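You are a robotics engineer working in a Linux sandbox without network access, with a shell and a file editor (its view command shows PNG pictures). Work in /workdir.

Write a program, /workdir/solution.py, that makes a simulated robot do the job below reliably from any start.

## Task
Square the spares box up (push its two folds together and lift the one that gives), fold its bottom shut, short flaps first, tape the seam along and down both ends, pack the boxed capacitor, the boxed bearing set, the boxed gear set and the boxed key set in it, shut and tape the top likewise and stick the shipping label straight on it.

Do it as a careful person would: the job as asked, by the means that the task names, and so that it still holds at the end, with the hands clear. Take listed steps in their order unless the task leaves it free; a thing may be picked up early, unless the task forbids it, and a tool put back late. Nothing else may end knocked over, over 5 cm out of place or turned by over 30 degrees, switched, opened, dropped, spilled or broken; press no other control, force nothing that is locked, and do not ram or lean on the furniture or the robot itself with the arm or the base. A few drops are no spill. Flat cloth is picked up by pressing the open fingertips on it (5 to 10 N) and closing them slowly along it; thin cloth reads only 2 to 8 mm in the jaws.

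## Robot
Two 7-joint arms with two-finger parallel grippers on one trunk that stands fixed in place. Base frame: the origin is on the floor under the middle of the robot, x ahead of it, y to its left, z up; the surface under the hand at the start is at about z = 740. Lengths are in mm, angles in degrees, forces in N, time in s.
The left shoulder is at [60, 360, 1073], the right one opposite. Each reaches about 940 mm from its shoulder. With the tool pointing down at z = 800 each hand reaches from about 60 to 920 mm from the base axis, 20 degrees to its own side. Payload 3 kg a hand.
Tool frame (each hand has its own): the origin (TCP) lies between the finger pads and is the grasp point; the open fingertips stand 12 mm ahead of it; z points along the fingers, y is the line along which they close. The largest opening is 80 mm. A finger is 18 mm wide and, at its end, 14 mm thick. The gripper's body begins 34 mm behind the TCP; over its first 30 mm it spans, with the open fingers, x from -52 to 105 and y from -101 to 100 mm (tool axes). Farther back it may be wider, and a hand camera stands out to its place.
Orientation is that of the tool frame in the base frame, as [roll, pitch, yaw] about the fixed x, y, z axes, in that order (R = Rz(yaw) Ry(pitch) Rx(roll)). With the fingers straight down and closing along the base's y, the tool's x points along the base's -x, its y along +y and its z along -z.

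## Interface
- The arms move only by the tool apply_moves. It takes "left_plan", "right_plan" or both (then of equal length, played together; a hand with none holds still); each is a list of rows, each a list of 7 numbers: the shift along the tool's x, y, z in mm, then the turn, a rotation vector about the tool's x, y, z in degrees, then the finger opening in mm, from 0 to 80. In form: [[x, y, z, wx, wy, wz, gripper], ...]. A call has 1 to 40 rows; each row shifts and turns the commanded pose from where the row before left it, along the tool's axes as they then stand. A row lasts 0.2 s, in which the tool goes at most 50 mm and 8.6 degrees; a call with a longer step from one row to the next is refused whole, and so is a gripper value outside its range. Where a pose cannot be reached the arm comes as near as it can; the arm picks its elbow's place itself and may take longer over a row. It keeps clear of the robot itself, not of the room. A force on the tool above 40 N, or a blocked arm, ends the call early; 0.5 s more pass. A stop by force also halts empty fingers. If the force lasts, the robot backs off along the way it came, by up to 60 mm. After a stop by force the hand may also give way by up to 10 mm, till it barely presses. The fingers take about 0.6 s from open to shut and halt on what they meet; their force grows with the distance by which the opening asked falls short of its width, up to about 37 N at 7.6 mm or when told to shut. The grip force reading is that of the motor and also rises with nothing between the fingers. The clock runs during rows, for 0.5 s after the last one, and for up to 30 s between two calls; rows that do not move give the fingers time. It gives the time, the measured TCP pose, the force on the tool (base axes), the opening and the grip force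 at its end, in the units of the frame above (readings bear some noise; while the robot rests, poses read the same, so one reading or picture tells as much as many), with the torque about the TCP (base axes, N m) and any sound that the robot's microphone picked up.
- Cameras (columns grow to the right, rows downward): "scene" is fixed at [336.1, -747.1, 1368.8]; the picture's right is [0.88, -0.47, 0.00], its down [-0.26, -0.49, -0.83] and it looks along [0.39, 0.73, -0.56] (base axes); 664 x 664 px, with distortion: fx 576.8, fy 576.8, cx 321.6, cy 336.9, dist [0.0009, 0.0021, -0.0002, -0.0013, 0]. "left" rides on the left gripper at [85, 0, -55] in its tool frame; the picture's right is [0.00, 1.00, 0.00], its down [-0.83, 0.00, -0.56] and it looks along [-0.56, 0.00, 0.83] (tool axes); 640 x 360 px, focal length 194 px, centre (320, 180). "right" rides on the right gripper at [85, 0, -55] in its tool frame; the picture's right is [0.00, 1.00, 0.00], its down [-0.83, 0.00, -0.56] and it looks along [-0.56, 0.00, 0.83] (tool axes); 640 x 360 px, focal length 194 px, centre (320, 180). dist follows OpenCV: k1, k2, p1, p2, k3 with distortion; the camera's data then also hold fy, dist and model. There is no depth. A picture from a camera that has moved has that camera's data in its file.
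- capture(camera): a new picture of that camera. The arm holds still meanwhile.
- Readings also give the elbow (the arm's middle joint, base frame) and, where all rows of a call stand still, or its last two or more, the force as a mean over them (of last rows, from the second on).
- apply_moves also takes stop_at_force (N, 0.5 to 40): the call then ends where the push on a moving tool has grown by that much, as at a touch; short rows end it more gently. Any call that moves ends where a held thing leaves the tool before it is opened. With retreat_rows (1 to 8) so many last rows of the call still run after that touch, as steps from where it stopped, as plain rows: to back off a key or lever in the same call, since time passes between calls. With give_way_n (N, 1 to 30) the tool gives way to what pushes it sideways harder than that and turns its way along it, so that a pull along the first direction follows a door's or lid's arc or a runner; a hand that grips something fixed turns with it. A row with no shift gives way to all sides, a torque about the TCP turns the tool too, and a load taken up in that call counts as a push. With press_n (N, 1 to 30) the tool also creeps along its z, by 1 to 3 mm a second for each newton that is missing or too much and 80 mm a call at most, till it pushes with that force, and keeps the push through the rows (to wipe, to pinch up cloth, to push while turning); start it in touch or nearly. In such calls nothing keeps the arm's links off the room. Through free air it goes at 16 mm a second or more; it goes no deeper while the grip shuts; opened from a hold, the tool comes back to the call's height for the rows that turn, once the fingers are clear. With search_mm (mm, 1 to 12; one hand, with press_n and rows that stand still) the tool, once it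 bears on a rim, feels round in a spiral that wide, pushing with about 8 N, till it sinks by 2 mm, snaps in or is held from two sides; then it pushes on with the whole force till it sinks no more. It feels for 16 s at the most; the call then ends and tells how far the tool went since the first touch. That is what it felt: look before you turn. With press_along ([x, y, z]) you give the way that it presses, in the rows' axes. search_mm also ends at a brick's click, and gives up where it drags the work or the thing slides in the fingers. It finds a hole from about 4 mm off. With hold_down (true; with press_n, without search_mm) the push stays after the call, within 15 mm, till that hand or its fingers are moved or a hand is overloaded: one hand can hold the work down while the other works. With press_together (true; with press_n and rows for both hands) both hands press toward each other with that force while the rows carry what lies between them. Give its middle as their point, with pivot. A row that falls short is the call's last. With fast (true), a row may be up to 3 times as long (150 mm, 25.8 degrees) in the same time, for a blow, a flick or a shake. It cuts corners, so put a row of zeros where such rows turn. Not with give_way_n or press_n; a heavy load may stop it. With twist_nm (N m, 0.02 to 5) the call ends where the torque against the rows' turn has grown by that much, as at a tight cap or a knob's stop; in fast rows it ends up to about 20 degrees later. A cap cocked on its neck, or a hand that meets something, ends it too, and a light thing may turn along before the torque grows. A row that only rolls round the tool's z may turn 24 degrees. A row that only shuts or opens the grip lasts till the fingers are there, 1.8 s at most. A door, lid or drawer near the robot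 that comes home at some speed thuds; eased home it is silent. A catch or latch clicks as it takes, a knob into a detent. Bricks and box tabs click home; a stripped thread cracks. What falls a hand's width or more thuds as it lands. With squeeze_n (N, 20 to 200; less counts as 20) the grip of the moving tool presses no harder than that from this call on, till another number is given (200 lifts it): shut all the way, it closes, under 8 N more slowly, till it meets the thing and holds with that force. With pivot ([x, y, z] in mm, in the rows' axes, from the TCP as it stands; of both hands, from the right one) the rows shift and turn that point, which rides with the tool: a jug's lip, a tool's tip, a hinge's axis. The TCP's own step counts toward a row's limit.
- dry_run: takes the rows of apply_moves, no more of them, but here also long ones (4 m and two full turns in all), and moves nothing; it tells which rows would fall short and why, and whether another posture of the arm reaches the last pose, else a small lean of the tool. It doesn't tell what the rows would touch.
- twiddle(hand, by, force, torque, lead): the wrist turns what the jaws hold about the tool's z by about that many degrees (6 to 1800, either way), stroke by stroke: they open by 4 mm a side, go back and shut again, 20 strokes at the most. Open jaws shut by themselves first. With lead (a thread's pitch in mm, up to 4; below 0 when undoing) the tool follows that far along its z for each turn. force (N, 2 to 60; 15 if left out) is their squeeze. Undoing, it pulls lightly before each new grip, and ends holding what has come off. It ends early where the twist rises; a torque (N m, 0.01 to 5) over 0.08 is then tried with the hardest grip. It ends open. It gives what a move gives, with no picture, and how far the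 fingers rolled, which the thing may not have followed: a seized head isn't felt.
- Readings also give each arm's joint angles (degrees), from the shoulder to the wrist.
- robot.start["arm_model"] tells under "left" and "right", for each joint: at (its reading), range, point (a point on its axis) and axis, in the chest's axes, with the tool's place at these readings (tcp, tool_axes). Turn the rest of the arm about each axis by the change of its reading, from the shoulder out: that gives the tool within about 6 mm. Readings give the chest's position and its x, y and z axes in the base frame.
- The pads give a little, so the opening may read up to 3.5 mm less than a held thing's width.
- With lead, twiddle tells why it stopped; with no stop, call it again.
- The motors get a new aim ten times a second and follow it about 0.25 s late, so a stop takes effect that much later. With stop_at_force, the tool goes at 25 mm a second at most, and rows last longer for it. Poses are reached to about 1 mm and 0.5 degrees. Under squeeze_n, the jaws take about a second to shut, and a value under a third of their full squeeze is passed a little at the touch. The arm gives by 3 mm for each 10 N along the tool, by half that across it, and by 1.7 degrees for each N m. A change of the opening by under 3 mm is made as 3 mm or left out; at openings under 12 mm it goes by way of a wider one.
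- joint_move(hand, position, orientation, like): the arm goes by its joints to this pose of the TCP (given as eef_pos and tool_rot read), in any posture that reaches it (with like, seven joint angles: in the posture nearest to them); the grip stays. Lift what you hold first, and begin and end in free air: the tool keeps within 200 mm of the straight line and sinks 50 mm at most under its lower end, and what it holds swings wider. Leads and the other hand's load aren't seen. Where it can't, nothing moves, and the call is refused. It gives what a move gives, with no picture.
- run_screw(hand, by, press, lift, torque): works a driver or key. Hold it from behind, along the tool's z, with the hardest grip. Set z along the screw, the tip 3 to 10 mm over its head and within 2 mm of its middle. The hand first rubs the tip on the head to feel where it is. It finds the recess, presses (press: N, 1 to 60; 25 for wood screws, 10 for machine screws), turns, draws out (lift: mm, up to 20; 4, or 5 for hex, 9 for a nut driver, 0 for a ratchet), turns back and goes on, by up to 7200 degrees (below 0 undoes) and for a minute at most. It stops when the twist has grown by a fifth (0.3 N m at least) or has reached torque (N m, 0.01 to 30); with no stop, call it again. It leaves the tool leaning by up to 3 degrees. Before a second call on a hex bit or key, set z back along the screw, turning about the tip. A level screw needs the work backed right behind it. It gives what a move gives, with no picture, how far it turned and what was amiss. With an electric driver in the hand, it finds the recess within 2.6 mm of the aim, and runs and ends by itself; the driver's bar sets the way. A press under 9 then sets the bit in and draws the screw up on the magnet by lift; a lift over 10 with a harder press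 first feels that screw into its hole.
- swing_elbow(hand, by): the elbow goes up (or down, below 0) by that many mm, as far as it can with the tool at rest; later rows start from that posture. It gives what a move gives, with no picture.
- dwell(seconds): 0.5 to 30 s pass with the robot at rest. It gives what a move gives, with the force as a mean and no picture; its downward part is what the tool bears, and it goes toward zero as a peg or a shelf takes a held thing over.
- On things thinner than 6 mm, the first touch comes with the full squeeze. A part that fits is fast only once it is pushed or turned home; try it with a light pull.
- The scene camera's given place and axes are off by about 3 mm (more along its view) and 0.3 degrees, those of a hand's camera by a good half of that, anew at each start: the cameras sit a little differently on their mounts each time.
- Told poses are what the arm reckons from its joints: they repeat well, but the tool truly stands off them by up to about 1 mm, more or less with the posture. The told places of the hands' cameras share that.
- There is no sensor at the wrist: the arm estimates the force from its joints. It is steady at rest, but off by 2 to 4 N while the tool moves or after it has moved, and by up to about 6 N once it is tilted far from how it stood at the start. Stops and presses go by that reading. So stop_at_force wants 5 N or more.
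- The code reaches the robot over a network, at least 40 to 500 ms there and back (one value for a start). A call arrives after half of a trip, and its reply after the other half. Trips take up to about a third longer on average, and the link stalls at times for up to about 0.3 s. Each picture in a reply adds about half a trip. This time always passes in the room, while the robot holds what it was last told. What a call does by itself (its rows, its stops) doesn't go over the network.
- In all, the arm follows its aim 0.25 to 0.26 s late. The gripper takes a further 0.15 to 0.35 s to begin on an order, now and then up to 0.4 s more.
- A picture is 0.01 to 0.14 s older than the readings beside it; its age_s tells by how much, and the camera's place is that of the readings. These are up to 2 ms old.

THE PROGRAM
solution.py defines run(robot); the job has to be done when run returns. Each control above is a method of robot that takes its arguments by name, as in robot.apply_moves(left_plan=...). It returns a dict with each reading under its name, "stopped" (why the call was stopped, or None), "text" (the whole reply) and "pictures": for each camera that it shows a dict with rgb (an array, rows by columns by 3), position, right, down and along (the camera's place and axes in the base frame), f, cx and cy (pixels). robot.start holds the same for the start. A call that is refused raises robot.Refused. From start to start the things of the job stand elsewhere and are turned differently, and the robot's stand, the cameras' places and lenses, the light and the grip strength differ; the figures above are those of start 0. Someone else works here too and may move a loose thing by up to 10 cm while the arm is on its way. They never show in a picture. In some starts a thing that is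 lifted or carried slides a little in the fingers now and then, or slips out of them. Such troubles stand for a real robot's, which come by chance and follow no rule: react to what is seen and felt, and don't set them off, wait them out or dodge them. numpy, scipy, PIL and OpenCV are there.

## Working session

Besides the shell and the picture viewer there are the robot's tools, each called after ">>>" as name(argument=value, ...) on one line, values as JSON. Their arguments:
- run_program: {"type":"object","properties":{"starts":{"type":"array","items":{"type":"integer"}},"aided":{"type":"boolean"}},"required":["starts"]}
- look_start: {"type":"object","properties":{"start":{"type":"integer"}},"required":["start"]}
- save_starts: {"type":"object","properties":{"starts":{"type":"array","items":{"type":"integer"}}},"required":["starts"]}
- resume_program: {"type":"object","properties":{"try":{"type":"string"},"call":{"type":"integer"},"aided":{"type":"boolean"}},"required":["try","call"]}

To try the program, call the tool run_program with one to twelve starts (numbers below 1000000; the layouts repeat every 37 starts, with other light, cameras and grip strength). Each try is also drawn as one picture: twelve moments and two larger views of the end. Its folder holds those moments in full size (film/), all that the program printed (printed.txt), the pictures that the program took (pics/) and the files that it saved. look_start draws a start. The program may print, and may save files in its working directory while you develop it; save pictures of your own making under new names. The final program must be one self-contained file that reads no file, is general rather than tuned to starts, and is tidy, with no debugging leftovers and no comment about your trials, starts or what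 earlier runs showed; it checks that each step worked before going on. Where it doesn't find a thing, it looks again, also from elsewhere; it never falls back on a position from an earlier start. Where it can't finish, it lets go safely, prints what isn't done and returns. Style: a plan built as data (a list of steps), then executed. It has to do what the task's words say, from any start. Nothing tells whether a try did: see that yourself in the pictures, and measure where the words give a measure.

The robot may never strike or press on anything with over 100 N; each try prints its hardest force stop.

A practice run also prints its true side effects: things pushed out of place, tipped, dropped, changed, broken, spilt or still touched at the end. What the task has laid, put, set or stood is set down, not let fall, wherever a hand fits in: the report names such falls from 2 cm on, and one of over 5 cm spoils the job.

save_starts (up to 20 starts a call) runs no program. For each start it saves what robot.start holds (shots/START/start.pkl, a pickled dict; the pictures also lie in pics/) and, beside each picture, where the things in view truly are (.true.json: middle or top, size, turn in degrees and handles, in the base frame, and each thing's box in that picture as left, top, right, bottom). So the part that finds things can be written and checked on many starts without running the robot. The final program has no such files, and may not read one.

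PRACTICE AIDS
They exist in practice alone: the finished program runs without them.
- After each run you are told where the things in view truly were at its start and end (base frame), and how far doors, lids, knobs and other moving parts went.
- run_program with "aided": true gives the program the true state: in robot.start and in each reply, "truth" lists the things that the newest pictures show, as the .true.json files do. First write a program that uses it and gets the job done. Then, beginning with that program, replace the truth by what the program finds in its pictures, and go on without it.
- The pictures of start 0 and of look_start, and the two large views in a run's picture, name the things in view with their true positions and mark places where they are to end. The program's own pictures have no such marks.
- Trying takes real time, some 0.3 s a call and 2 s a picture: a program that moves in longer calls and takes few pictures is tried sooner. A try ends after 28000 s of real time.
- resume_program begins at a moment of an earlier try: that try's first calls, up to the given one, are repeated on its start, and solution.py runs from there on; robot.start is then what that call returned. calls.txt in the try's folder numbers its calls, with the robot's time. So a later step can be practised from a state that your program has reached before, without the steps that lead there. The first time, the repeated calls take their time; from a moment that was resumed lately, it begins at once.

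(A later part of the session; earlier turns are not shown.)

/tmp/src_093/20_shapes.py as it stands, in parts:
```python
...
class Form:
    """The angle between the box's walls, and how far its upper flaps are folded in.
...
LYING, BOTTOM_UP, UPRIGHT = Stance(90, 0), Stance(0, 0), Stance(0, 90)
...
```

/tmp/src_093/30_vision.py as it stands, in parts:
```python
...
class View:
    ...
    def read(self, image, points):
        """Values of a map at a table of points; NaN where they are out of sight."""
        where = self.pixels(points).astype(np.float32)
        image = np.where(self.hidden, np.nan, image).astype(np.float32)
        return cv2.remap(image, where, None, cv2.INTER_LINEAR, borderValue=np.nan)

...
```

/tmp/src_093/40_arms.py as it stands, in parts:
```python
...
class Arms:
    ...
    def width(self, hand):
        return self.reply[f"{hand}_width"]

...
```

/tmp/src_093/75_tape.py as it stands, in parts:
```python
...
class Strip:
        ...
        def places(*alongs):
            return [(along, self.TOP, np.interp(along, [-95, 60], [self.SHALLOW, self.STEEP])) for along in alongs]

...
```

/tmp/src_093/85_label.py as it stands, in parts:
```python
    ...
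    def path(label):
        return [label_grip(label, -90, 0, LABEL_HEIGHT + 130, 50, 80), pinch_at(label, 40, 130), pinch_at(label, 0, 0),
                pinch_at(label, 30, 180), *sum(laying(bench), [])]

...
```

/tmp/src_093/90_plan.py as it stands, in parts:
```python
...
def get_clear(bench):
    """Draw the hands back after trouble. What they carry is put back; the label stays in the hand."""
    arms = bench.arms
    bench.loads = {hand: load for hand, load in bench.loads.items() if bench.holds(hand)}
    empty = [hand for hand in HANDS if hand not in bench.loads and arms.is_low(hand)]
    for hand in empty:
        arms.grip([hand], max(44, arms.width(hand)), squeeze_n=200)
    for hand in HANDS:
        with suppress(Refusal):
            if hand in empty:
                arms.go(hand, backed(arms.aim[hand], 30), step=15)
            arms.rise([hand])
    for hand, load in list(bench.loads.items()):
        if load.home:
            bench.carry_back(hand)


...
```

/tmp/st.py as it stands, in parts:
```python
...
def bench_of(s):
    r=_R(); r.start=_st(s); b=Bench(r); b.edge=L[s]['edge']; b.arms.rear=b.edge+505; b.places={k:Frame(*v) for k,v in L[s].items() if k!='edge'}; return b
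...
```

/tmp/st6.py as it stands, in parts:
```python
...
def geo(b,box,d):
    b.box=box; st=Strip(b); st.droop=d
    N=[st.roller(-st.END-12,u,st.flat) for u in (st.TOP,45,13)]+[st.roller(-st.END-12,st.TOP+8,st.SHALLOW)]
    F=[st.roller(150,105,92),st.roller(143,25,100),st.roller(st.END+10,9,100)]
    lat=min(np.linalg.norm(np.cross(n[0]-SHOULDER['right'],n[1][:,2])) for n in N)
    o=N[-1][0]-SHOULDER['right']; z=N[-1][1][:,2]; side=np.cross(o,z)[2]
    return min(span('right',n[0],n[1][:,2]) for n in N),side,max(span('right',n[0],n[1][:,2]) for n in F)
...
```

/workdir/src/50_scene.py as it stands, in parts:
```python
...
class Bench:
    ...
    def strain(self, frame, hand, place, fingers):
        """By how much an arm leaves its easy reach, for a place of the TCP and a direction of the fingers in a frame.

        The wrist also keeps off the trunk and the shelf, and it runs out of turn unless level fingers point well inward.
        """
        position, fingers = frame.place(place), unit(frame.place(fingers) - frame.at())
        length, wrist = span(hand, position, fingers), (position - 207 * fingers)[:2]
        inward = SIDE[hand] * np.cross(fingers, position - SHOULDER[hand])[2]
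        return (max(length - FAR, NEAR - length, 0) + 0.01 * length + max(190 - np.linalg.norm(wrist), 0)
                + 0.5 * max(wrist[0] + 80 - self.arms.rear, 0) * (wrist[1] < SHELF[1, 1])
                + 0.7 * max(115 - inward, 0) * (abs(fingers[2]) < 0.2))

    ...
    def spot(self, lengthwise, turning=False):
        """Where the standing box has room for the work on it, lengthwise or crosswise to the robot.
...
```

```bash
cd /workdir && cat src/75_tape.py
```

```text
# ---------------------------------------------------------------------------- taping

def gun_grip(gun, lift=0.0, ahead=0.0, opening=None):
    return gun.at(GUN_GRIP[0] + ahead, GUN_GRIP[1], GUN_MID - 2 + lift), tool(-Z, -gun.u), opening


def resting_place(bench, gun):
    """Where the gun goes after use: where it lay, or just beside that if the hand needs the room for the label."""
    feeder = bench.places[FEEDER.name]
    along, across, _ = feeder.local(gun.at(*GUN_HUB))
    shift = np.clip(across + 95, 0, bench.gun_leeway) * (along > -280)
    bench.gun_leeway -= shift
    return Frame(*(gun.at() - shift * feeder.v)[:2], gun.yaw)


def take_gun(bench):
    """Grip the handle right behind the roll, where the gun's weight twists it least."""
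    gun = bench.see(GUN, "right", lambda gun: [gun_grip(gun, 130, 20, 80), gun_grip(gun)])
    bench.gun_home = bench.gun_home or resting_place(bench, gun)
    bench.arms.go("right", gun_grip(gun, 55, -8, 56), step=25)
    bench.take("right", GUN.name, [gun_grip(gun, 0, -8), gun_grip(gun, 0, 1)],
               Load(HANDLE_WIDTH, gun_grip(bench.gun_home)), 200)


def handle_pixels(arms):
    """How wide the held gun's handle looks; it grows as the handle rises toward the camera."""
    red = arms.look("right").red()[170] > 0.5
    return max(1, sum(np.minimum.accumulate(half).sum() for half in (red[320:], red[319::-1])))


def match_gun(views, near):
    """Place, tumble and quality of the gun that fits some views best, near a point."""
    starts = [Frame(*near[:2], yaw) for yaw in (0, 90, 180, 270)]
    evidence = [(view, view.red()) for view in views]
    place, quality = best(fit(evidence, GUN_RED, start, (130, 130), 45, 9) for start in starts)
    if quality > 0.55:
        return refine(evidence, lambda: GUN_RED, place)[0].moved(*GUN_HUB), ON_ITS_SIDE, quality
    evidence, found = [(view, view.gun()) for view in views], []
    tumbles = [Tumble(roll, pitch, 3) for roll, pitch in product((0, 90, 180, -90), (-10, 15, 45))]
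    guesses = [(tumble, *fit(evidence, tumble.shape, start.moved(60), (110, 110), 45, 14))
               for tumble, start in product(tumbles, starts)]
    for tumble, place, _ in sorted(guesses, key=lambda guess: -guess[-1])[:6]:
        place, angles, quality = refine(evidence, lambda *angles: Tumble(*angles).shape, place, astuple(tumble), 7)
        tumble = Tumble(*angles)
        found.append((place, tumble, quality * fit(evidence, tumble.shape, place, (0, 0), 0, 2)[1]))
    return best(found)


def find_fallen_gun(bench):
    """Search the table for the gun's red, and look at that from the two sides on which the box hides least of it."""
    def reds(view):
        return [blob for blob in blobs(view, view.red(), 50, 900)
                if -30 < blob[0] - bench.edge < 700 and -680 < blob[1] < 200 and not bench.box.holds(blob, 200, 130)]

    def hindrance(view, blob):
        sight = np.linspace(blob, view.points(view.pixels(blob), bench.mid + REACH_OF_FLAPS), 10)
        return sum(bench.box.holds(point, 260, 190) for point in sight)

    for x, y in LOOKOUTS:
        lookout = bench.views_from(x, y, 410)["right"]
        for blob in reds(lookout)[:1]:
            views = bench.views_of(Frame(*blob[:2], 0), 350)[::-1] + [lookout]
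            views = sorted(views, key=partial(hindrance, blob=blob))[:2]
            place, tumble, quality = match_gun(views, (reds(views[0]) + [blob])[0])
            if quality > 0.2:
                bench.arms.park("left")
                return place, tumble
    raise Trouble("the tape gun is not to be seen")


def roll_holds(bench, place, tumble):
    """Ways to get hold of the fallen gun's roll, with their costs: shut fingers on its top, or open ones astride it."""
    roll, face = place.place(tumble.place(np.vstack(GUN_ROLL))), turn(Z, place.yaw) @ tumble.axes[:, 2]
    away, inward = unit(place.at() - bench.box.at()), unit((SHOULDER["right"] - place.at()) * (1, 1, 0))
    top = roll[roll[:, 2] > roll[:, 2].max() - 4]
    middle, rim = top.mean(axis=0), top[np.argmax(top @ inward)]
    holds = [(tips_at(middle, leaning(away, 15), away, 0), 0)]
    holds += [(tips_at((middle + 2 * rim) / 3, leaning(inward, lean), -inward, 0), 3) for lean in (25, 35, 45, 55)]
    if abs(face[2]) < 0.4:
        near = unit(np.cross(face, Z) * (np.cross(face, Z) @ inward))
        holds += [(backed(tips_at(roll.mean(axis=0), leaning(near, lean), -near), 30, 80), lean - 45) for lean in (0, 15)]
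    return holds


def drag_gun(bench, place, tumble):
    """Draw the fallen gun toward easy reach, off the box and the feeder. If the box bars the way, it goes aside first."""
    def comfort(spot):
        return (min(spot.distance(bench.box), 330) + min(spot.distance(bench.places[FEEDER.name]), 200)
                - 2 * max(span("right", spot.at(up=50), -Z) - 560, 0) - 0.3 * spot.distance(bench.gun_home))

    arms, (hold, clearance) = bench.arms, bench.easiest("right", roll_holds(bench, place, tumble))
    if clearance < 0 and shove_box(bench, bench.spot_aside(place.at())):
        return
    if clearance < -15:
        raise Trouble("the way to the tape gun is barred")
    way = max((replace(place, yaw=yaw).moved(130) for yaw in range(0, 360, 15)), key=comfort).at() - place.at()
    astride = hold[2] > 0
    arms.travel({"right": reachable("right", shifted(hold, 50 * Z, hold[2]))})
    with suppress(Refusal):
        arms.go("right", shifted(hold, 25 * Z), shifted(hold, 0 if astride else -20 * Z), step=4, stop_at_force=10)
    if astride:
        arms.grip(["right"], 0, squeeze_n=200)
    start = shifted(arms.aim["right"], (5 if astride else -4) * Z)
    arms.go("right", shifted(start, 0.03 * way), shifted(start, way), step=8)
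    arms.grip(["right"], hold[2])
    arms.go("right", shifted(start, way + 50 * Z), step=15)


def right_gun(bench, place, tumble):
    """Take the fallen gun by its handle and set it down at its place, a quarter turn nearer to its proper side."""
    nose, left, up = (turn(Z, place.yaw) @ tumble.axes).T
    along = -42 if up[2] > 0.8 else -62
    handle = place.place(tumble.place((along, GUN_GRIP[1], GUN_MID)))
    inward, options = unit((SHOULDER["right"] - handle) * (1, 1, 0)), []
    for lean in (0, 15, 30):
        fingers = leaning(inward, lean)
        axes = tool(fingers - nose * (fingers @ nose), -nose)
        options.append((raised((handle, axes, None), 16 + 42 * abs(axes[2, 1])), lean / 3))
    grip, clearance = bench.easiest("right", options)
    if clearance < -5 or span("right", grip[0], grip[1][:, 2]) > FAR + 15:
        return drag_gun(bench, place, tumble)
    quarter = round(np.degrees(np.arctan2(-grip[1][:, 2] @ left, -grip[1][:, 2] @ np.cross(nose, left))) / 90) % 4
    tilt, height, nearer = ((0, GUN_MID, 0), (-38, 52, 0), (78, 94, 70), (38, 80, 0))[quarter]
    home = bench.gun_home
    lay = home.at(along - nearer, GUN_GRIP[1], height), turn(home.u, tilt) @ tool(-Z, -home.u), None
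    try:
        bench.arms.travel({"right": backed(grip, 70, (HANDLE_WIDTH, HANDLE_HEIGHT)[quarter % 2] + 32)})
    except Refusal:
        return drag_gun(bench, place, tumble)
    bench.take("right", GUN.name, [grip], Load((HANDLE_WIDTH + HANDLE_HEIGHT) / 2, lay, 15), 200)
    bench.arms.go("right", reachable("right", shifted(grip, 120 * Z)), step=15)
    bench.carry_back("right")


def return_gun(bench):
    """If the gun has left the hand on its way, fetch it and lay it on its side again."""
    for _ in range(8):
        if not bench.gun_home:
            return
        place, tumble = find_fallen_gun(bench)
        gun = place.moved(-GUN_HUB[0], -GUN_HUB[1]).facing(bench.gun_home.yaw, 360)
        if tumble == ON_ITS_SIDE and gun.distance(bench.gun_home) < 30 and abs(gun.yaw - bench.gun_home.yaw) < 15:
            bench.places[GUN.name], bench.gun_home = gun, None
        else:
            right_gun(bench, place, tumble)
    if bench.gun_home:
        raise Trouble("the tape gun does not come to lie on its side")


def is_gun_back(bench):
    return bench.gun_home is None


class Strip:
    """One strip of tape: up the far end, along the seam and down the near end of the box.

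    The right hand leads the gun's roller a little into the card, and the arm's give makes the pressure.
    The left hand holds the long flaps shut. A weak grip holds the gun flatter at the near end, where the push
    would else twist it out of the jaws.
    """

    END, TOP = HALF_LONG + CARD + ROLLER, LONG_HINGE + CARD + ROLLER
    STEEP, SHALLOW, GAPE = 100, 36, 1.7
    LEVER = np.array([GUN_GRIP[0] - GUN_ROLLER[0], GUN_ROLLER[1] - GUN_GRIP[1], 0.0])

    def __init__(self, bench):
        self.arms, self.box, self.mid = bench.arms, bench.box.facing(0), bench.mid
        self.aside = self.box.at(60, -300, CLEAR), tool(self.box.v, -self.box.u), None
        self.lead, self.droop, self.flat = np.zeros(3), 0.0, self.SHALLOW - 16 * bench.weakness
        self.unloaded, self.shut, self.started, self.silent = None, None, False, 1

    def roller(self, along, up, pitch):
        axes = tool(self.box.v, Z * sin(pitch) - self.box.u * cos(pitch))
        return self.box.at(along, 0, self.mid + up) + self.lead - axes @ self.LEVER, axes @ turn(Y, -self.droop), None

    def roll(self, *places, **options):
        """Lead the roller through places. At the end of its reach the arm may fall a little short."""
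        path = [self.roller(*place) for place in places]
        try:
            self.arms.go("right", *path, **options)
        except Refusal:
            if pieces(self.arms.pose("right"), path[-1], 9, 4) > 1:
                raise

    def hover(self, *places):
        """Move free of the card, and note what the arm feels there and how wide the jaws stand."""
        self.roll(*places, step=6, rest=2)
        self.unloaded, self.shut = self.arms.force("right"), self.arms.width("right")

    def lay(self, places, normal, push, give):
        """Roll through places, leading the roller so deep that it pushes with a force (give is in mm per N).

        Where the handle prises the jaws apart, the roller pushes as hard as the grip allows, and once they gape
        it goes no deeper. Tape is heard to come off the roll at every second place at least; else the push is raised.
        """
        arms, felt = self.arms, 0.0
        for place in places:
            self.silent += 1
            for _ in range(7 if felt < push / 2 else 2 if self.silent < 2 else 4):
                width = arms.width("right")
                self.roll(place, step=6, rest=3)
                if arms.heard("rip"):
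                    self.started, self.silent = True, 0
                felt, gape = (arms.force("right") - self.unloaded) @ normal, arms.width("right") - self.shut
                prised = arms.width("right") > width + 0.25 or gape > self.GAPE
                firm = prised or felt > 0.78 * push
                push += 0.8 * (self.silent > 1 and firm and not prised)
                self.lead -= normal * np.clip((push - felt) * give, -4, 4 * (gape <= self.GAPE))
                if firm and self.silent < 2:
                    break
            if (felt < 1.5 and not prised) or abs(self.lead @ normal) > 28 + 5 * gape:
                raise Trouble("the roller does not bear on the box")

    def astride(self, up, across=0.0, opening=None):
        return tips_at(self.box.at(-60, across, self.mid + LID + up), leaning(-self.box.u, 10), -self.box.u, opening)

    def beside(self, up, along=20.0, across=57.0):
        return tips_at(self.box.at(along, across, self.mid + LID + up), leaning(self.box.v, 33), self.box.v, 70)

    def shut_flaps(self):
        self.arms.travel({"left": self.astride(110, opening=78), "right": parked("right")})
        self.arms.go("left", self.astride(28), step=15)
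        self.arms.go("left", self.astride(14, opening=60), step=5)
        self.arms.go("left", self.astride(-3), step=3)

    def bring_gun(self):
        """Take the gun to the far end, and make up for what its nose has sunk in the jaws by then."""
        arms = self.arms
        level = handle_pixels(arms)
        arms.go("right", shifted(arms.aim["right"], 150 * Z), step=15)
        arms.go("right", self.aside, self.roller(150, 105, self.STEEP - 8), spin=6, step=30)
        self.droop = CAMERA_ELEVATION * (1 - level / handle_pixels(arms))
        if abs(self.droop) > 24:
            raise Trouble("the tape gun has turned in the hand")
        self.roll((150, 105, self.STEEP - 8), (143, 25, self.STEEP), spin=6, step=30)

    def far_end(self):
        self.hover((self.END + 10, 9, self.STEEP))
        self.lay([(self.END, up, self.STEEP) for up in steps(9, 46, 13)], self.box.u, 5.3, 1.0)
        self.hover((self.END + 4, 56, self.STEEP), (self.END + 4, self.TOP + 7, self.STEEP),
                   (HALF_LONG + 3, self.TOP + 7, self.STEEP))
        if not self.started:
            raise Trouble("the tape does not take")

    def seam(self):
        def places(*alongs):
            return [(along, self.TOP, np.interp(along, [-95, 60], [self.SHALLOW, self.STEEP])) for along in alongs]

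        self.lay(places(HALF_LONG + 3, 90, 65), Z, 8, 0.35)
        self.arms.go("left", self.astride(30), self.astride(40, 120), self.beside(40, 0, 100), self.beside(15), step=25)
        self.arms.go("left", self.beside(-3), step=4, rest=2)
        self.lead = Z * self.lead[2]
        self.lay(places(*steps(45, -106, 20)), Z, 7, 0.4)

    def near_end(self):
        self.roll((-106, self.TOP + 8, self.SHALLOW), (-self.END - 12, self.TOP + 8, self.SHALLOW), step=6)
        self.lead += 4 * Z
        self.hover((-self.END - 12, self.TOP, self.flat), (-self.END - 12, 45, self.flat))
        self.lay([(-self.END, up, self.flat) for up in steps(45, 13, 12)], -self.box.u, 5.3, 1.0)

    def cut(self):
        """Draw the gun away and tip it, so that the tape parts on its blade."""
        self.roll((-self.END - 12, 13, self.flat), step=5)
        self.lead *= 0
        self.roll((-150, 25, 45), (-155, 70, 48), step=20)

    def withdraw(self):
        arms = self.arms
        position, axes, _ = arms.aim["right"]
        low = self.mid + 140 - self.box.local(position + axes @ self.LEVER)[2]
        arms.go("right", shifted(arms.aim["right"], max(0, low) * Z), step=25)
        arms.go("left", shifted(arms.aim["left"], 45 * Z), self.beside(120, 0, 200), step=30)
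        arms.go("right", self.aside, spin=6, step=35)


def tape_seam(bench):
    if bench.gun_home:
        return_gun(bench)
        bench.see_box()
    shove_box(bench, bench.station)
    strip = Strip(bench)
    strip.shut_flaps()
    take_gun(bench)
    try:
        for stage in (strip.bring_gun, strip.far_end, strip.seam, strip.near_end, strip.cut):
            stage()
    finally:
        strip.withdraw()
    bench.put_back("right")
    bench.places[GUN.name], bench.gun_home = bench.gun_home, None


def is_taped(bench):
    """Tape shows on both sides of the seam, all along it and well down both ends."""
    arms, lid = bench.arms, bench.mid + LID
    bench.see_box(short=(90,), right=(55, 90), left=(55, 90))
    box = bench.box.facing(0)
    for hand, other in (HANDS, HANDS[::-1]):
        end = -SIDE[hand] * (HALF_LONG + CARD)
        arms.park(other)
        view, = arms.peer({hand: (box.at(1.3 * end, SIDE[hand] * 15, lid + 115), tool(-Z, end * box.u), 80)})
        line = [(along, lid) for along in steps(0, 0.95 * end, 10)] + [(end, lid - down) for down in steps(10, 40, 5)]
        warmth = view.read(view.warmth, box.place([
            [(along, across, up) for across in (-10, 10, -48, 48)] for along, up in line]))
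        if not np.nanmin(warmth[:, :2].mean(axis=1)) > np.nanmedian(warmth[:, 2:]) + 0.22:
            return False
    arms.park(hand)
    return True
```

```bash
cd /workdir && python3 - <<'E'
import sys
sys.path.insert(0,'dev'); from ed import sub
sub('90_plan.py',"max(44, arms.width(hand))","np.clip(arms.width(hand), 44, 80)")
sub('50_scene.py',"0.7 * max(115 - inward, 0)","max(138 - inward, 0)")
E
dev/build.sh final && cp /tmp/new.pkl /tmp/new115.pkl; cd dev && time OUT=/tmp/new.pkl python3 /tmp/st6.py
```

```text
layout weak up station nearspan side farspan leftspan room turnroom
-- 4
(18, 1, 1, [620, -105, -5], 185, 178, 675, 618, 15, -69)
(34, 1, 0, [665, -135, -10], 201, 191, 701, 688, 37, 9)
(14, 0.5, 0, [610, -30, 0], 206, 184, 695, 579, 10, 8)
(13, 1, 1, [620, -45, 0], 209, 197, 701, 581, 22, -73)
(23, 1, 1, [620, -45, 0], 209, 197, 701, 581, 32, -30)
(18, 1, 0, [665, -120, -10], 212, 185, 701, 679, 21, -63)
(13, 0.5, 1, [620, -45, 0], 213, 197, 701, 581, 22, -73)
(23, 0.5, 1, [620, -45, 0], 213, 197, 701, 581, 32, -30)
(35, 1, 0, [655, -105, -10], 217, 169, 691, 663, 67, 10)
(18, 0.5, 1, [635, -105, -10], 219, 152, 670, 634, 12, -72)
-- 5
(15, 0.5, 1, [605, 135, 0], 352, 134, 737, 491, 52, -63)
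(15, 1, 1, [605, 135, 0], 349, 134, 737, 491, 52, -63)
(24, 0.5, 1, [605, 120, 0], 340, 138, 732, 496, 38, -67)
(24, 1, 1, [605, 120, 0], 337, 138, 732, 496, 38, -67)
(7, 0.5, 1, [595, 75, 0], 299, 141, 706, 503, 50, 28)
(7, 1, 1, [595, 75, 0], 296, 141, 706, 503, 50, 28)
(5, 0.5, 1, [605, 90, 0], 316, 146, 721, 506, 57, -36)
(5, 1, 1, [605, 90, 0], 313, 146, 721, 506, 57, -36)
(7, 0, 1, [610, 135, -15], 421, 146, 671, 531, 30, -25)
(18, 0.5, 0, [665, -135, -15], 230, 149, 681, 692, 28, -48)
-- 6
(15, 0.5, 1, [605, 135, 0], 352, 134, 737, 491, 52, -63)
(15, 1, 1, [605, 135, 0], 349, 134, 737, 491, 52, -63)
(24, 0.5, 1, [605, 120, 0], 340, 138, 732, 496, 38, -67)
(24, 1, 1, [605, 120, 0], 337, 138, 732, 496, 38, -67)
(5, 0.5, 1, [605, 90, 0], 316, 146, 721, 506, 57, -36)
(5, 1, 1, [605, 90, 0], 313, 146, 721, 506, 57, -36)
(1, 0.5, 1, [610, 45, 0], 279, 163, 711, 529, 87, 6)
(1, 1, 1, [610, 30, 0], 263, 167, 707, 536, 84, 7)
(11, 1, 0, [670, -90, -10], 238, 176, 707, 667, 60, 44)
(7, 0.5, 1, [595, 75, 0], 299, 141, 706, 503, 50, 28)
-- 7
(2, 1, 0, [685, -150, -15], 229, 174, 701, 716, 45, 20)
(2, 0.5, 0, [685, -135, -15], 244, 166, 701, 708, 49, 9)
(31, 0.5, 0, [675, -150, -15], 226, 165, 691, 708, 109, 21)
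(31, 1, 0, [675, -150, -15], 222, 165, 691, 708, 109, 21)
(34, 0.5, 0, [665, -150, -15], 219, 157, 681, 700, 27, 19)
(33, 0.5, 0, [670, -135, -15], 233, 153, 686, 696, 41, -67)
(31, 0, 0, [660, -150, -10], 234, 297, 681, 693, 112, 27)
(18, 0.5, 0, [665, -135, -15], 230, 149, 681, 692, 28, -48)
(34, 1, 0, [665, -135, -10], 201, 191, 701, 688, 37, 9)
(2, 0, 0, [640, -165, 0], 235, 323, 699, 680, 57, 27)
-- 8
(9, 0.5, 1, [605, -15, 0], 226, 175, 692, 553, 6, -22)
(9, 1, 1, [605, -15, 0], 223, 175, 692, 553, 6, -22)
(13, 0.5, 0, [635, -30, -5], 243, 165, 699, 604, 8, -69)
(13, 1, 0, [635, -30, -5], 239, 165, 699, 604, 8, -69)
(15, 0.5, 0, [605, 30, 0], 253, 163, 703, 547, 8, 35)
(15, 1, 0, [605, 30, 0], 250, 163, 703, 547, 8, 35)
(26, 0.5, 0, [650, -90, -10], 229, 158, 687, 651, 9, 11)
(33, 1, 0, [670, -105, -10], 226, 182, 706, 675, 9, -71)
(14, 0, 0, [610, -30, 0], 239, 293, 680, 579, 10, 8)
(14, 0.5, 0, [610, -30, 0], 206, 184, 695, 579, 10, 8)
real	2m20.791s
user	4m33.310s
sys	0m0.318s
```

```bash
cd /workdir && cat src/85_label.py && cat src/60_box.py
```

```text
# ---------------------------------------------------------------------------- labelling

def label_grip(frame, along, across, up, pitch, opening=None):
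    """The waypoint of the right hand, pointing along a frame and down, with its jaws one above the other."""
    return frame.at(along, across, up), tool(frame.u * cos(pitch) - Z * sin(pitch), -frame.v), opening


def laying(bench):
    """Stages of the right hand's way: to above the lid, down to it, off the label and away."""
    box, lid = bench.box.facing(0), bench.mid + LID + 2
    stages = ([(-20, 170, 70), (-7, 150, 42), (-7, 105, 42)],
              [(-7, 88, 42), (-9, 78, 42), (-22, 65, 42), (-32, 50, 45), (-38, 35, 48)],
              [(-47, 42, 48), (-64, 56, 48)],
              [(-110, 110, 48), (-130, 150, 48)])
    return [[label_grip(box, along, LABEL_ACROSS, lid + up, pitch) for along, up, pitch in stage] for stage in stages]


def take_label(bench):
    """Pinch the end of the label that juts from the feeder, and peel it off upward."""
    arms = bench.arms
    arms.park("left")
    arms.headroom = 255
    bench.loads.clear()

    def pinch_at(label, back, up, opening=None):
        return label_grip(label, 9 - LABEL_LONG / 2 - back, 0, LABEL_HEIGHT + up, 46, opening)

    def path(label):
        return [label_grip(label, -90, 0, LABEL_HEIGHT + 130, 50, 80), pinch_at(label, 40, 130), pinch_at(label, 0, 0),
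                pinch_at(label, 30, 180), *sum(laying(bench), [])]

    label = bench.see(FEEDER, "right", path)
    grip = partial(pinch_at, label)
    arms.go("right", grip(40, 130, 36), grip(28, 55), step=25)
    if arms.go("right", grip(24, 27), grip(0, 2), step=5, stop_at_force=8):
        raise Trouble("the hand met something at the feeder")
    for closing in ((0, 4, 22), (-2, 10, 13), (-5, 17, 6), (-6, 21, 0), (-6, 23, 0)):
        with suppress(Loss):
            arms.go("right", grip(*closing), step=3, rest=1)
    bench.loads["right"] = Load(1)
    arms.go("right", grip(-6, 75), step=5)
    arms.go("right", grip(30, 180), step=12)


def is_label_taken(bench):
    view = bench.arms.look("right")
    _, quality = fit([(view, view.label())], LABEL, bench.places[FEEDER.name], (110, 110), 30, 8)
    return bench.holds("right") and quality < 0.7


def lay_label(bench):
    """Let the label's free end down on the lid, hold it there and draw the fingers off the other end."""
    arms, box, lid = bench.arms, bench.box.facing(0), bench.mid + LID + 2
    above, down, off, away = laying(bench)

    def left(along, up, across=LABEL_ACROSS + 10):
        return tips_at(box.at(along, across, lid + up), leaning(unit(box.u + 3.3 * box.v), 31), box.v, 0)

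    arms.go("right", above[0], step=30)
    arms.travel({"left": left(45, 110, 110)})
    arms.go("right", *above, step=25)
    arms.go("right", *down, step=3)
    arms.go("left", left(48, 60, 60), left(43, 20), step=20)
    arms.go("left", left(43, -5), step=3, rest=1)
    bench.release("right", 11)
    arms.go("right", *off, step=2)
    arms.go("right", *away, step=20)
    arms.park("right")
    for along in (0, -43):
        arms.go("left", shifted(arms.aim["left"], 20 * Z), left(along, 15), step=15)
        arms.go("left", left(along, -5), step=4, rest=1)
    arms.go("left", shifted(arms.aim["left"], 40 * Z), step=10)


def stick_label(bench):
    if bench.holds("right"):
        bench.watch_box("left")
        lay_label(bench)


def is_labelled(bench):
    """The label lies wholly on the lid, and straight."""
    if bench.holds("right"):
        return False
    bench.see_box()
    box, shape = bench.box.facing(0), [rectangle(LABEL_LONG, LABEL_WIDE, bench.mid + LID)]
    evidence = [(view, view.label()) for view in bench.views]
    label, quality = fit(evidence, shape, box, (70, 70), 45)
    label = refine(evidence, lambda: shape, label)[0]
    return quality > 0.5 and abs(label.yaw - box.yaw) < 8 and box.holds(label.place(shape[0]), 232, 162)


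# ---------------------------------------------------------------------------- squaring the box up

def drag_flat_box(arms, box, goal):
    """Press the flat box with both hands, slide it to a place and turn it there."""
    line = Frame(box.x, box.y, -90 - (goal.yaw - box.yaw) / 2)
    there = Frame(goal.x, goal.y, line.yaw)

    def press(frame, hand, height):
        outward, lean = -SIDE[hand] * frame.u, 12 * ramp(span(hand, line.at(up=50), -Z), 690, 740)
        return tips_at(frame.at(0, -45, height) + 100 * outward, leaning(outward, lean), outward, 40)

    arms.travel_both(lambda hand: press(line, hand, 90))
    arms.both(lambda hand: [press(line, hand, 20)], step=25)
    arms.both(lambda hand: [press(line, hand, 6)], step=4, rest=1)
    path = [there.moved(by=angle) for angle in steps(0, goal.yaw - box.yaw, 6)]
    arms.both(lambda hand: [press(frame, hand, 6) for frame in path], step=14)
    arms.both(lambda hand: [press(path[-1], hand, 30)], step=15)


def place_flat_box(bench):
    """Bring the flat box to lie across the table, bottom flaps toward the robot, with room at its folds."""
    for _ in range(7):
        box = bench.see_flat_box()
        goal = bench.flat_spot(box)
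        if abs(box.yaw + 90) < 6 and box.distance(goal) < 22:
            return
        drag_flat_box(bench.arms, box, goal)
        bench.places[FLAT.name] = goal
    raise Trouble("the flat box does not follow the hands")


def fold_pushers(box, corner, roll, push):
    """Waypoints of two shut hands that hold the box by its outer folds at a corner angle.

    At roll 0 the box rests on its short wall, at 1 the folds are level, at 2 it rests on its long wall.
    """
    long, short = 2 * HALF_LONG, 2 * HALF_WIDE
    level = np.degrees(np.arctan2(long * sin(corner), short + long * cos(corner)))
    tilt = np.interp(roll, [0, 1, 2], [0, level, corner])
    foot = box.at(HALF_LONG - HALF_WIDE, 0, CARD + 1 + 2 * min(roll, 2 - roll))
    folds = {"left": foot + long * (Z * sin(corner - tilt) - box.u * cos(corner - tilt)),
             "right": foot + short * (Z * sin(tilt) + box.u * cos(tilt))}
    inward = unit(folds["right"] - folds["left"]) * (push - 1.4 * CARD * min(1.41, 1 / cos(corner / 2)) * sin(corner / 2))
    leans = {"left": np.clip((corner - 60) * 0.5, 0, 36), "right": np.clip((corner - 90) * 0.3, 0, 10)}
    waypoints = {}
    for hand in HANDS:
        outward = -SIDE[hand] * box.u
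        camera, _, fingers = tool(leaning(outward, leans[hand]), outward).T
        waypoints[hand] = tips_at(folds[hand] + SIDE[hand] * inward + 3 * fingers + 9 * camera, fingers, camera, 0)
    return waypoints


def open_box(bench):
    """Push the folds together, lift the one that gives and bend the creases past square."""
    arms = bench.arms
    place_flat_box(bench)
    box = bench.box

    def follow(states, **options):
        """After a jolt the hands go on from where they are, since a box let go half way falls on any side."""
        path = [fold_pushers(box, *state) for state in states]
        try:
            arms.both(lambda hand: [pair[hand] for pair in path], **options)
        except Trouble:
            done = np.argmin([sum(np.linalg.norm(pair[hand][0] - arms.aim[hand][0]) for hand in HANDS) for pair in path])
            arms.both(lambda hand: [path[done][hand]], step=3, rest=2)
            arms.both(lambda hand: [pair[hand] for pair in path[done:]], **options)

    apart = fold_pushers(box, 0, 0, -11)
    arms.travel_both(lambda hand: shifted(apart[hand], 90 * Z, 0))
    arms.both(lambda hand: [shifted(apart[hand], 18 * Z)], step=25)
    if arms.both(lambda hand: [apart[hand]], step=4, stop_at_force=12):
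        raise Trouble("a hand met something beside the flat box")
    follow([(0, 0, 7)], step=3, rest=2)
    follow([(corner, 0, 8) for corner in range(2, 17, 2)], step=6, rest=2)
    follow([(corner, ramp(corner, 16, 46), 8 - 5 * ramp(corner, 16, 50)) for corner in range(18, 131, 4)], step=12)
    arms.wait(6)
    follow([(corner, 2 - ramp(corner, 40, 90), 3) for corner in range(126, 39, -4)], step=15)
    arms.both(lambda hand: [shifted(arms.aim[hand], -SIDE[hand] * 40 * box.u)], step=10)
    bench.box = box.moved(-25)


def is_open(bench):
    return bench.see_box(corner=(30, 55)).corner > 30


def pinch(box, hand, mid, opening=None, lift=0.0, corner=90.0, along=85.0, lean=0.0, spread=0.0):
    """The waypoint at which a hand holds a long flap of the standing box near its upper corner."""
    side, slant = SIDE[hand], HALF_WIDE + CARD / 2
    hinge = box.at(side * (slant * cos(corner) - along), side * slant * sin(corner), mid + LONG_HINGE)
    bend = turn(box.u, -side * spread)
    axes = bend @ tool(leaning(-side * box.u, lean), -side * box.u)
    return hinge + bend @ Z * (FLAP - 6 + lift), axes, opening


def check_pinch(arms, hands):
    for hand in hands:
        if not 1.2 < arms.width(hand) < 6:
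            raise Trouble(f"the {hand} hand does not hold its flap")


def stand_box(bench):
    """Take the lying box by its upper long flap and stand it on its top flaps."""
    arms, box, corner = bench.arms, bench.box, bench.form.corner
    goal, lying, standing = bench.spot(lengthwise=False), LYING.mid(bench.form), BOTTOM_UP.mid(bench.form)

    def hold(share, lift=0.0, opening=None):
        frame = box.toward(goal, share)
        position, axes, _ = pinch(frame, "left", 0, lift=lift, corner=corner, along=92)
        tip = turn(frame.u, 90 * (1 - share))
        height = np.interp(share, [0, 0.2, 0.8, 1], [lying, 165, 165, standing + 8])
        return frame.at(up=height) + tip @ (position - frame.at()), turn(frame.u, -14 * (1 - share)) @ tip @ axes, opening

    path = [hold(share) for share in steps(0.1, 1, 0.1)]
    arms.park("right")
    arms.travel({"left": shifted(hold(0, 45), 70 * Z, 45)}, ahead=lambda _: [hold(0, 45), hold(0), *path])
    arms.go("left", hold(0, 45), step=25)
    if arms.go("left", hold(0), step=5, stop_at_force=10):
        raise Trouble("the hand met the flap instead of taking it")
    arms.grip(["left"], 0)
    check_pinch(arms, ["left"])
    arms.go("left", *path, step=20, spin=5, rest=2)
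    check_pinch(arms, ["left"])
    arms.go("left", shifted(hold(1), -8 * Z), step=3, rest=1)
    arms.grip(["left"], 40)
    bench.box = goal


def is_standing(bench):
    bench.see_box(stance=BOTTOM_UP, corner=(55, 75))
    return bench.stance == BOTTOM_UP


def take_flaps(bench, hold, ahead):
    """Pinch both long flaps of the standing box, at the waypoints that hold gives for a box and a hand.

    ahead gives for each hand where it will take its flap.
    """
    arms, spread = bench.arms, {"left": -bench.form.left, "right": -bench.form.right}

    def first(hand, **options):
        return hold(bench.box, hand, corner=bench.form.corner, spread=max(0, spread[hand] - 6), **options)

    arms.travel_both(lambda hand: first(hand, opening=54, lift=45), ahead=lambda hand: [first(hand), *ahead(hand)])
    if arms.both(lambda hand: [first(hand)], step=5, stop_at_force=10):
        raise Trouble("a hand met a flap instead of taking it")
    arms.grip(HANDS, 0)
    check_pinch(arms, HANDS)
    bench.weakness = 1 - ramp(arms.reply["right_gripper_force"], 22, 28)


def release_flaps(arms):
    arms.grip(HANDS, 44)
    arms.both(lambda hand: [backed(arms.aim[hand], 45)], step=25)


def square_box(bench):
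    """Bend the standing box past square by its long flaps, so that it stays square."""
    arms, hold = bench.arms, partial(pinch, mid=bench.mid, along=92, lean=15)
    start, goal, corner = bench.box, bench.spot(lengthwise=False), bench.form.corner
    farthest = 132 if corner < 90 else 75
    take_flaps(bench, hold, lambda hand: [hold(goal, hand, corner=farthest)])
    arms.both(lambda hand: [hold(start.toward(goal, share), hand, corner=corner + (farthest - corner) * share)
                            for share in steps(0, 1, 0.08)], step=10, rest=10)
    arms.both(lambda hand: [hold(goal, hand, corner=angle) for angle in steps(farthest, 90, 6)], step=10, rest=2)
    release_flaps(arms)
    bench.box = goal


def is_square(bench):
    return abs(bench.see_box(corner=(70, 90)).corner - 90) < 3


def slide_box(bench, goal, spreads=()):
    """Take the standing box by its long flaps, set these upright, slide the box to a place and spread them there."""
    arms = bench.arms
    bench.box = start = bench.box.facing(-45)
    farthest = max(span("left", pinch(box, "left", bench.mid, lift=45)[0], -Z) for box in (start, goal))

    def hold(box, hand, **options):
        return pinch(box, hand, bench.mid, lean=18 * ramp(farthest, 660, 700) * (hand == "left"), **options)

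    take_flaps(bench, hold, lambda hand: [hold(start, hand)] + [hold(goal, hand, spread=angle) for angle in (0, *spreads)])
    arms.both(lambda hand: [hold(start, hand, corner=bench.form.corner)], step=7, spin=5)
    arms.both(lambda hand: [hold(start.toward(goal, share), hand) for share in steps(0, 1, 0.06)], step=15, rest=1)
    bench.box = goal
    for first, last in zip((0, *spreads), spreads):
        arms.both(lambda hand: [hold(goal, hand, spread=angle) for angle in steps(first, last, 5)],
                  step=7, rest=12 if last > first else 1)
    release_flaps(arms)


def turn_box(bench, lengthwise):
    bench.station = bench.spot(lengthwise)
    slide_box(bench, bench.station)


def is_turned(bench):
    bench.see_box(right=(0, -20), left=(0, -20))
    return abs(wrap(bench.box.yaw - bench.station.yaw, 180)) < 6 and bench.box.distance(bench.station) < 18


def shove_box(bench, goal):
    """Slide the folded box to a place, unless it is about there, with open hands astride two opposite corners."""
    arms, start = bench.arms, bench.box.facing(0)
    if start.distance(goal) < 35 and abs(start.yaw - goal.yaw) < 12:
        return False

    def fork(box, hand, gap, up=-27):
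        side = SIDE[hand]
        outward = side * unit(box.v - box.u)
        corner = box.at(-side * (HALF_LONG + CARD), side * (HALF_WIDE + CARD), bench.mid + LONG_HINGE + up)
        return tips_at(corner + (gap - 31) * outward, leaning(side * box.v, 20), outward, 80)

    path = [start.toward(goal, share) for share in steps(0, 1, 0.1)]
    arms.travel_both(lambda hand: fork(start, hand, 16, 45), ahead=lambda hand: [fork(box, hand, 0) for box in path])
    if arms.both(lambda hand: [fork(start, hand, 16)], step=5, stop_at_force=10):
        raise Trouble("a hand met the box instead of going astride it")
    arms.both(lambda hand: [fork(box, hand, 2) for box in path], step=8, spin=4, rest=1)
    arms.both(lambda hand: [fork(goal, hand, 12), fork(goal, hand, 12, 60)], step=15)
    bench.box = goal
    bench.see_box()
    return True


def turn_over(bench):
    """Clamp the box between both hands, by its long walls, and roll it end over end."""
    shove_box(bench, bench.spot(lengthwise=True, turning=True))
    arms, box = bench.arms, bench.box.facing(0)
    grip_height, height = 97.0, bench.mid + LID + 1

    def clamp(hand, angle, gap, lift):
        inward, camera, lean = -SIDE[hand] * box.v, turn(box.v, angle) @ -Z, 11 * cos(angle)
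        up = (HALF_LONG + CARD) * sin(angle) + max(grip_height * cos(angle), (grip_height - height) * cos(angle))
        tips = box.at(up=up + lift) - inward * (HALF_WIDE + CARD + 7 * abs(sin(lean)) + gap)
        return tips_at(tips, inward * cos(lean) + camera * sin(lean), camera, 80)

    def roll(hand):
        return [clamp(hand, angle, -4, 12) for angle in range(0, 181, 6)]

    arms.travel_both(lambda hand: clamp(hand, 0, 45, 120), ahead=roll)
    if arms.both(lambda hand: [clamp(hand, 0, 20, 30), clamp(hand, 0, 10, 0)], step=25):
        raise Trouble("a hand met something beside the box")
    arms.both(lambda hand: [clamp(hand, 0, -4, 0)], step=4, rest=2)
    arms.both(roll, step=15)
    arms.both(lambda hand: [clamp(hand, 180, -4, -2)], step=3, rest=2)
    arms.both(lambda hand: [clamp(hand, 180, 20, 0), clamp(hand, 180, 60, 200)], step=25)


def is_upright(bench):
    """The box has about the same outline either way up, but its taped seam shows only while it is bottom up."""
    bench.see_box(stance=UPRIGHT)
    seam = bench.box.place([[(along, 0, REACH_OF_FLAPS + LID) for along in steps(-80, 80, 10)]])
    upright = np.nanmean([view.read(view.only("tape"), seam) for view in bench.views]) < 0.6
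    bench.stance, bench.form = (UPRIGHT, Form()) if upright else (BOTTOM_UP, Form(90, 90, 90, 90))
    return upright
```

```bash
cd /workdir && grep -n "^NEAR\|FAR" src/10_head.py; cat /tmp/st.py | head -30; cat > /tmp/st7.py <<'E'
import os; os.environ['OUT']='/tmp/x.pkl'
exec(open('/tmp/st6.py').read().split('def job')[0])
for s in (15,24,5,7,1,9,13,18,23):
  for w in (1,):
    b=bench_of(s); b.form=Form(90,65,0,0); b.stance=UPRIGHT; b.weakness=w
    rm=b.roomiest
    for free in (1,0):
        if not free: b.roomiest=lambda x,yaws,ob,work,keep=(),**k: rm(x,yaws,ob,work)
        b.form=Form(90,65,0,0)
        A=b.spot(True); b.form=Form(90,90,55,55)
        g0,g1=geo(b,A,0),geo(b,A,20)
        print(s,w,free,np.round(astuple(A)).astype(int).tolist(),round(min(g0[0],g1[0])),round(g1[1]),round(max(g0[2],g1[2])), {k:np.round(astuple(v)).astype(int).tolist() for k,v in b.places.items()} if free else '', round(b.edge))
E
cd dev && python3 /tmp/st7.py
```

```text
23:NEAR, FAR = 230.0, 690.0        # a wrist works with ease between these distances from its shoulder
import sys; sys.argv=['x']; 
src=open('/workdir/dev/shelf.py').read().split("if __name__")[0]; exec(src)
from layout import start as _st
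class _R: pass
def bench_of(s):
    r=_R(); r.start=_st(s); b=Bench(r); b.edge=L[s]['edge']; b.arms.rear=b.edge+505; b.places={k:Frame(*v) for k,v in L[s].items() if k!='edge'}; return b
for s in sorted(range(37),key=lambda s:L[s]['edge']):
    b=bench_of(s); b.form=Form(90,90,55,55); line=f"{s:2d} e{b.edge:.0f} yl{yl(s)}"
    for stance in (BOTTOM_UP,UPRIGHT):
        b.stance=stance; b.box=b.spot(True); st=Strip(b)
        P=[st.roller(150,105,92),st.roller(143,25,100),st.roller(st.END+4,st.TOP+7,100)]
        W=[(st.aside[0]+(P[0][0]-st.aside[0])*t,P[0][1]) for t in (.6,.8,.9)]+P
        near=st.roller(-st.END-12,13,st.flat)
        line+=f" | {np.round(astuple(b.box)).astype(int)} gap {min(gap(s,w[0],w[1]) for w in W):.0f} near {span('right',near[0],near[1][:,2]):.0f} far {span('right',P[1][0],P[1][1][:,2]):.0f}"
    print(line)
print([np.round(b.box.local(p[0])) for p in P])
15 1 1 [605, 135, 0] 349 134 737 {'picking board': [658, 412, 22], 'tape gun': [627, -378, -6], 'label': [788, -138, -14]} 385
15 1 0 [605, 15, 0] 248 167 698  385
24 1 1 [605, 120, 0] 337 138 732 {'picking board': [720, 347, 87], 'tape gun': [628, -351, -7], 'label': [842, -171, -19]} 435
24 1 0 [605, -15, 0] 223 175 692  435
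5 1 1 [605, 90, 0] 313 146 721 {'picking board': [688, 347, 82], 'tape gun': [546, -411, -24], 'label': [736, -181, -13]} 385
5 1 0 [605, 15, 0] 248 167 698  385
7 1 1 [595, 75, 0] 296 141 706 {'picking board': [780, 354, 46], 'tape gun': [765, -422, 12], 'label': [912, -171, -26]} 485
7 1 0 [610, 0, 0] 238 176 700  485
1 1 1 [610, 30, 0] 263 167 707 {'picking board': [776, 341, 9], 'tape gun': [684, -340, 2], 'label': [899, -195, 0]} 485
1 1 0 [610, 0, 0] 238 176 700  485
9 1 1 [605, -15, 0] 223 175 692 {'picking board': [754, 215, -42], 'tape gun': [628, -472, 3], 'label': [853, -293, 15]} 385
9 1 0 [635, -60, -5] 227 175 694  385
13 1 1 [620, -45, 0] 209 197 701 {'picking board': [619, 208, -31], 'tape gun': [536, -488, 1], 'label': [749, -345, 0]} 335
13 1 0 [620, -45, 0] 209 197 701  335
18 1 1 [620, -105, -5] 185 178 675 {'picking board': [690, 128, 16], 'tape gun': [572, -502, -12], 'label': [797, -350, -5]} 385
18 1 0 [650, -120, -10] 215 171 685  385
23 1 1 [620, -45, 0] 209 197 701 {'picking board': [502, 214, 60], 'tape gun': [531, -560, -6], 'label': [760, -425, 11]} 335
23 1 0 [620, -45, 0] 209 197 701  335
```

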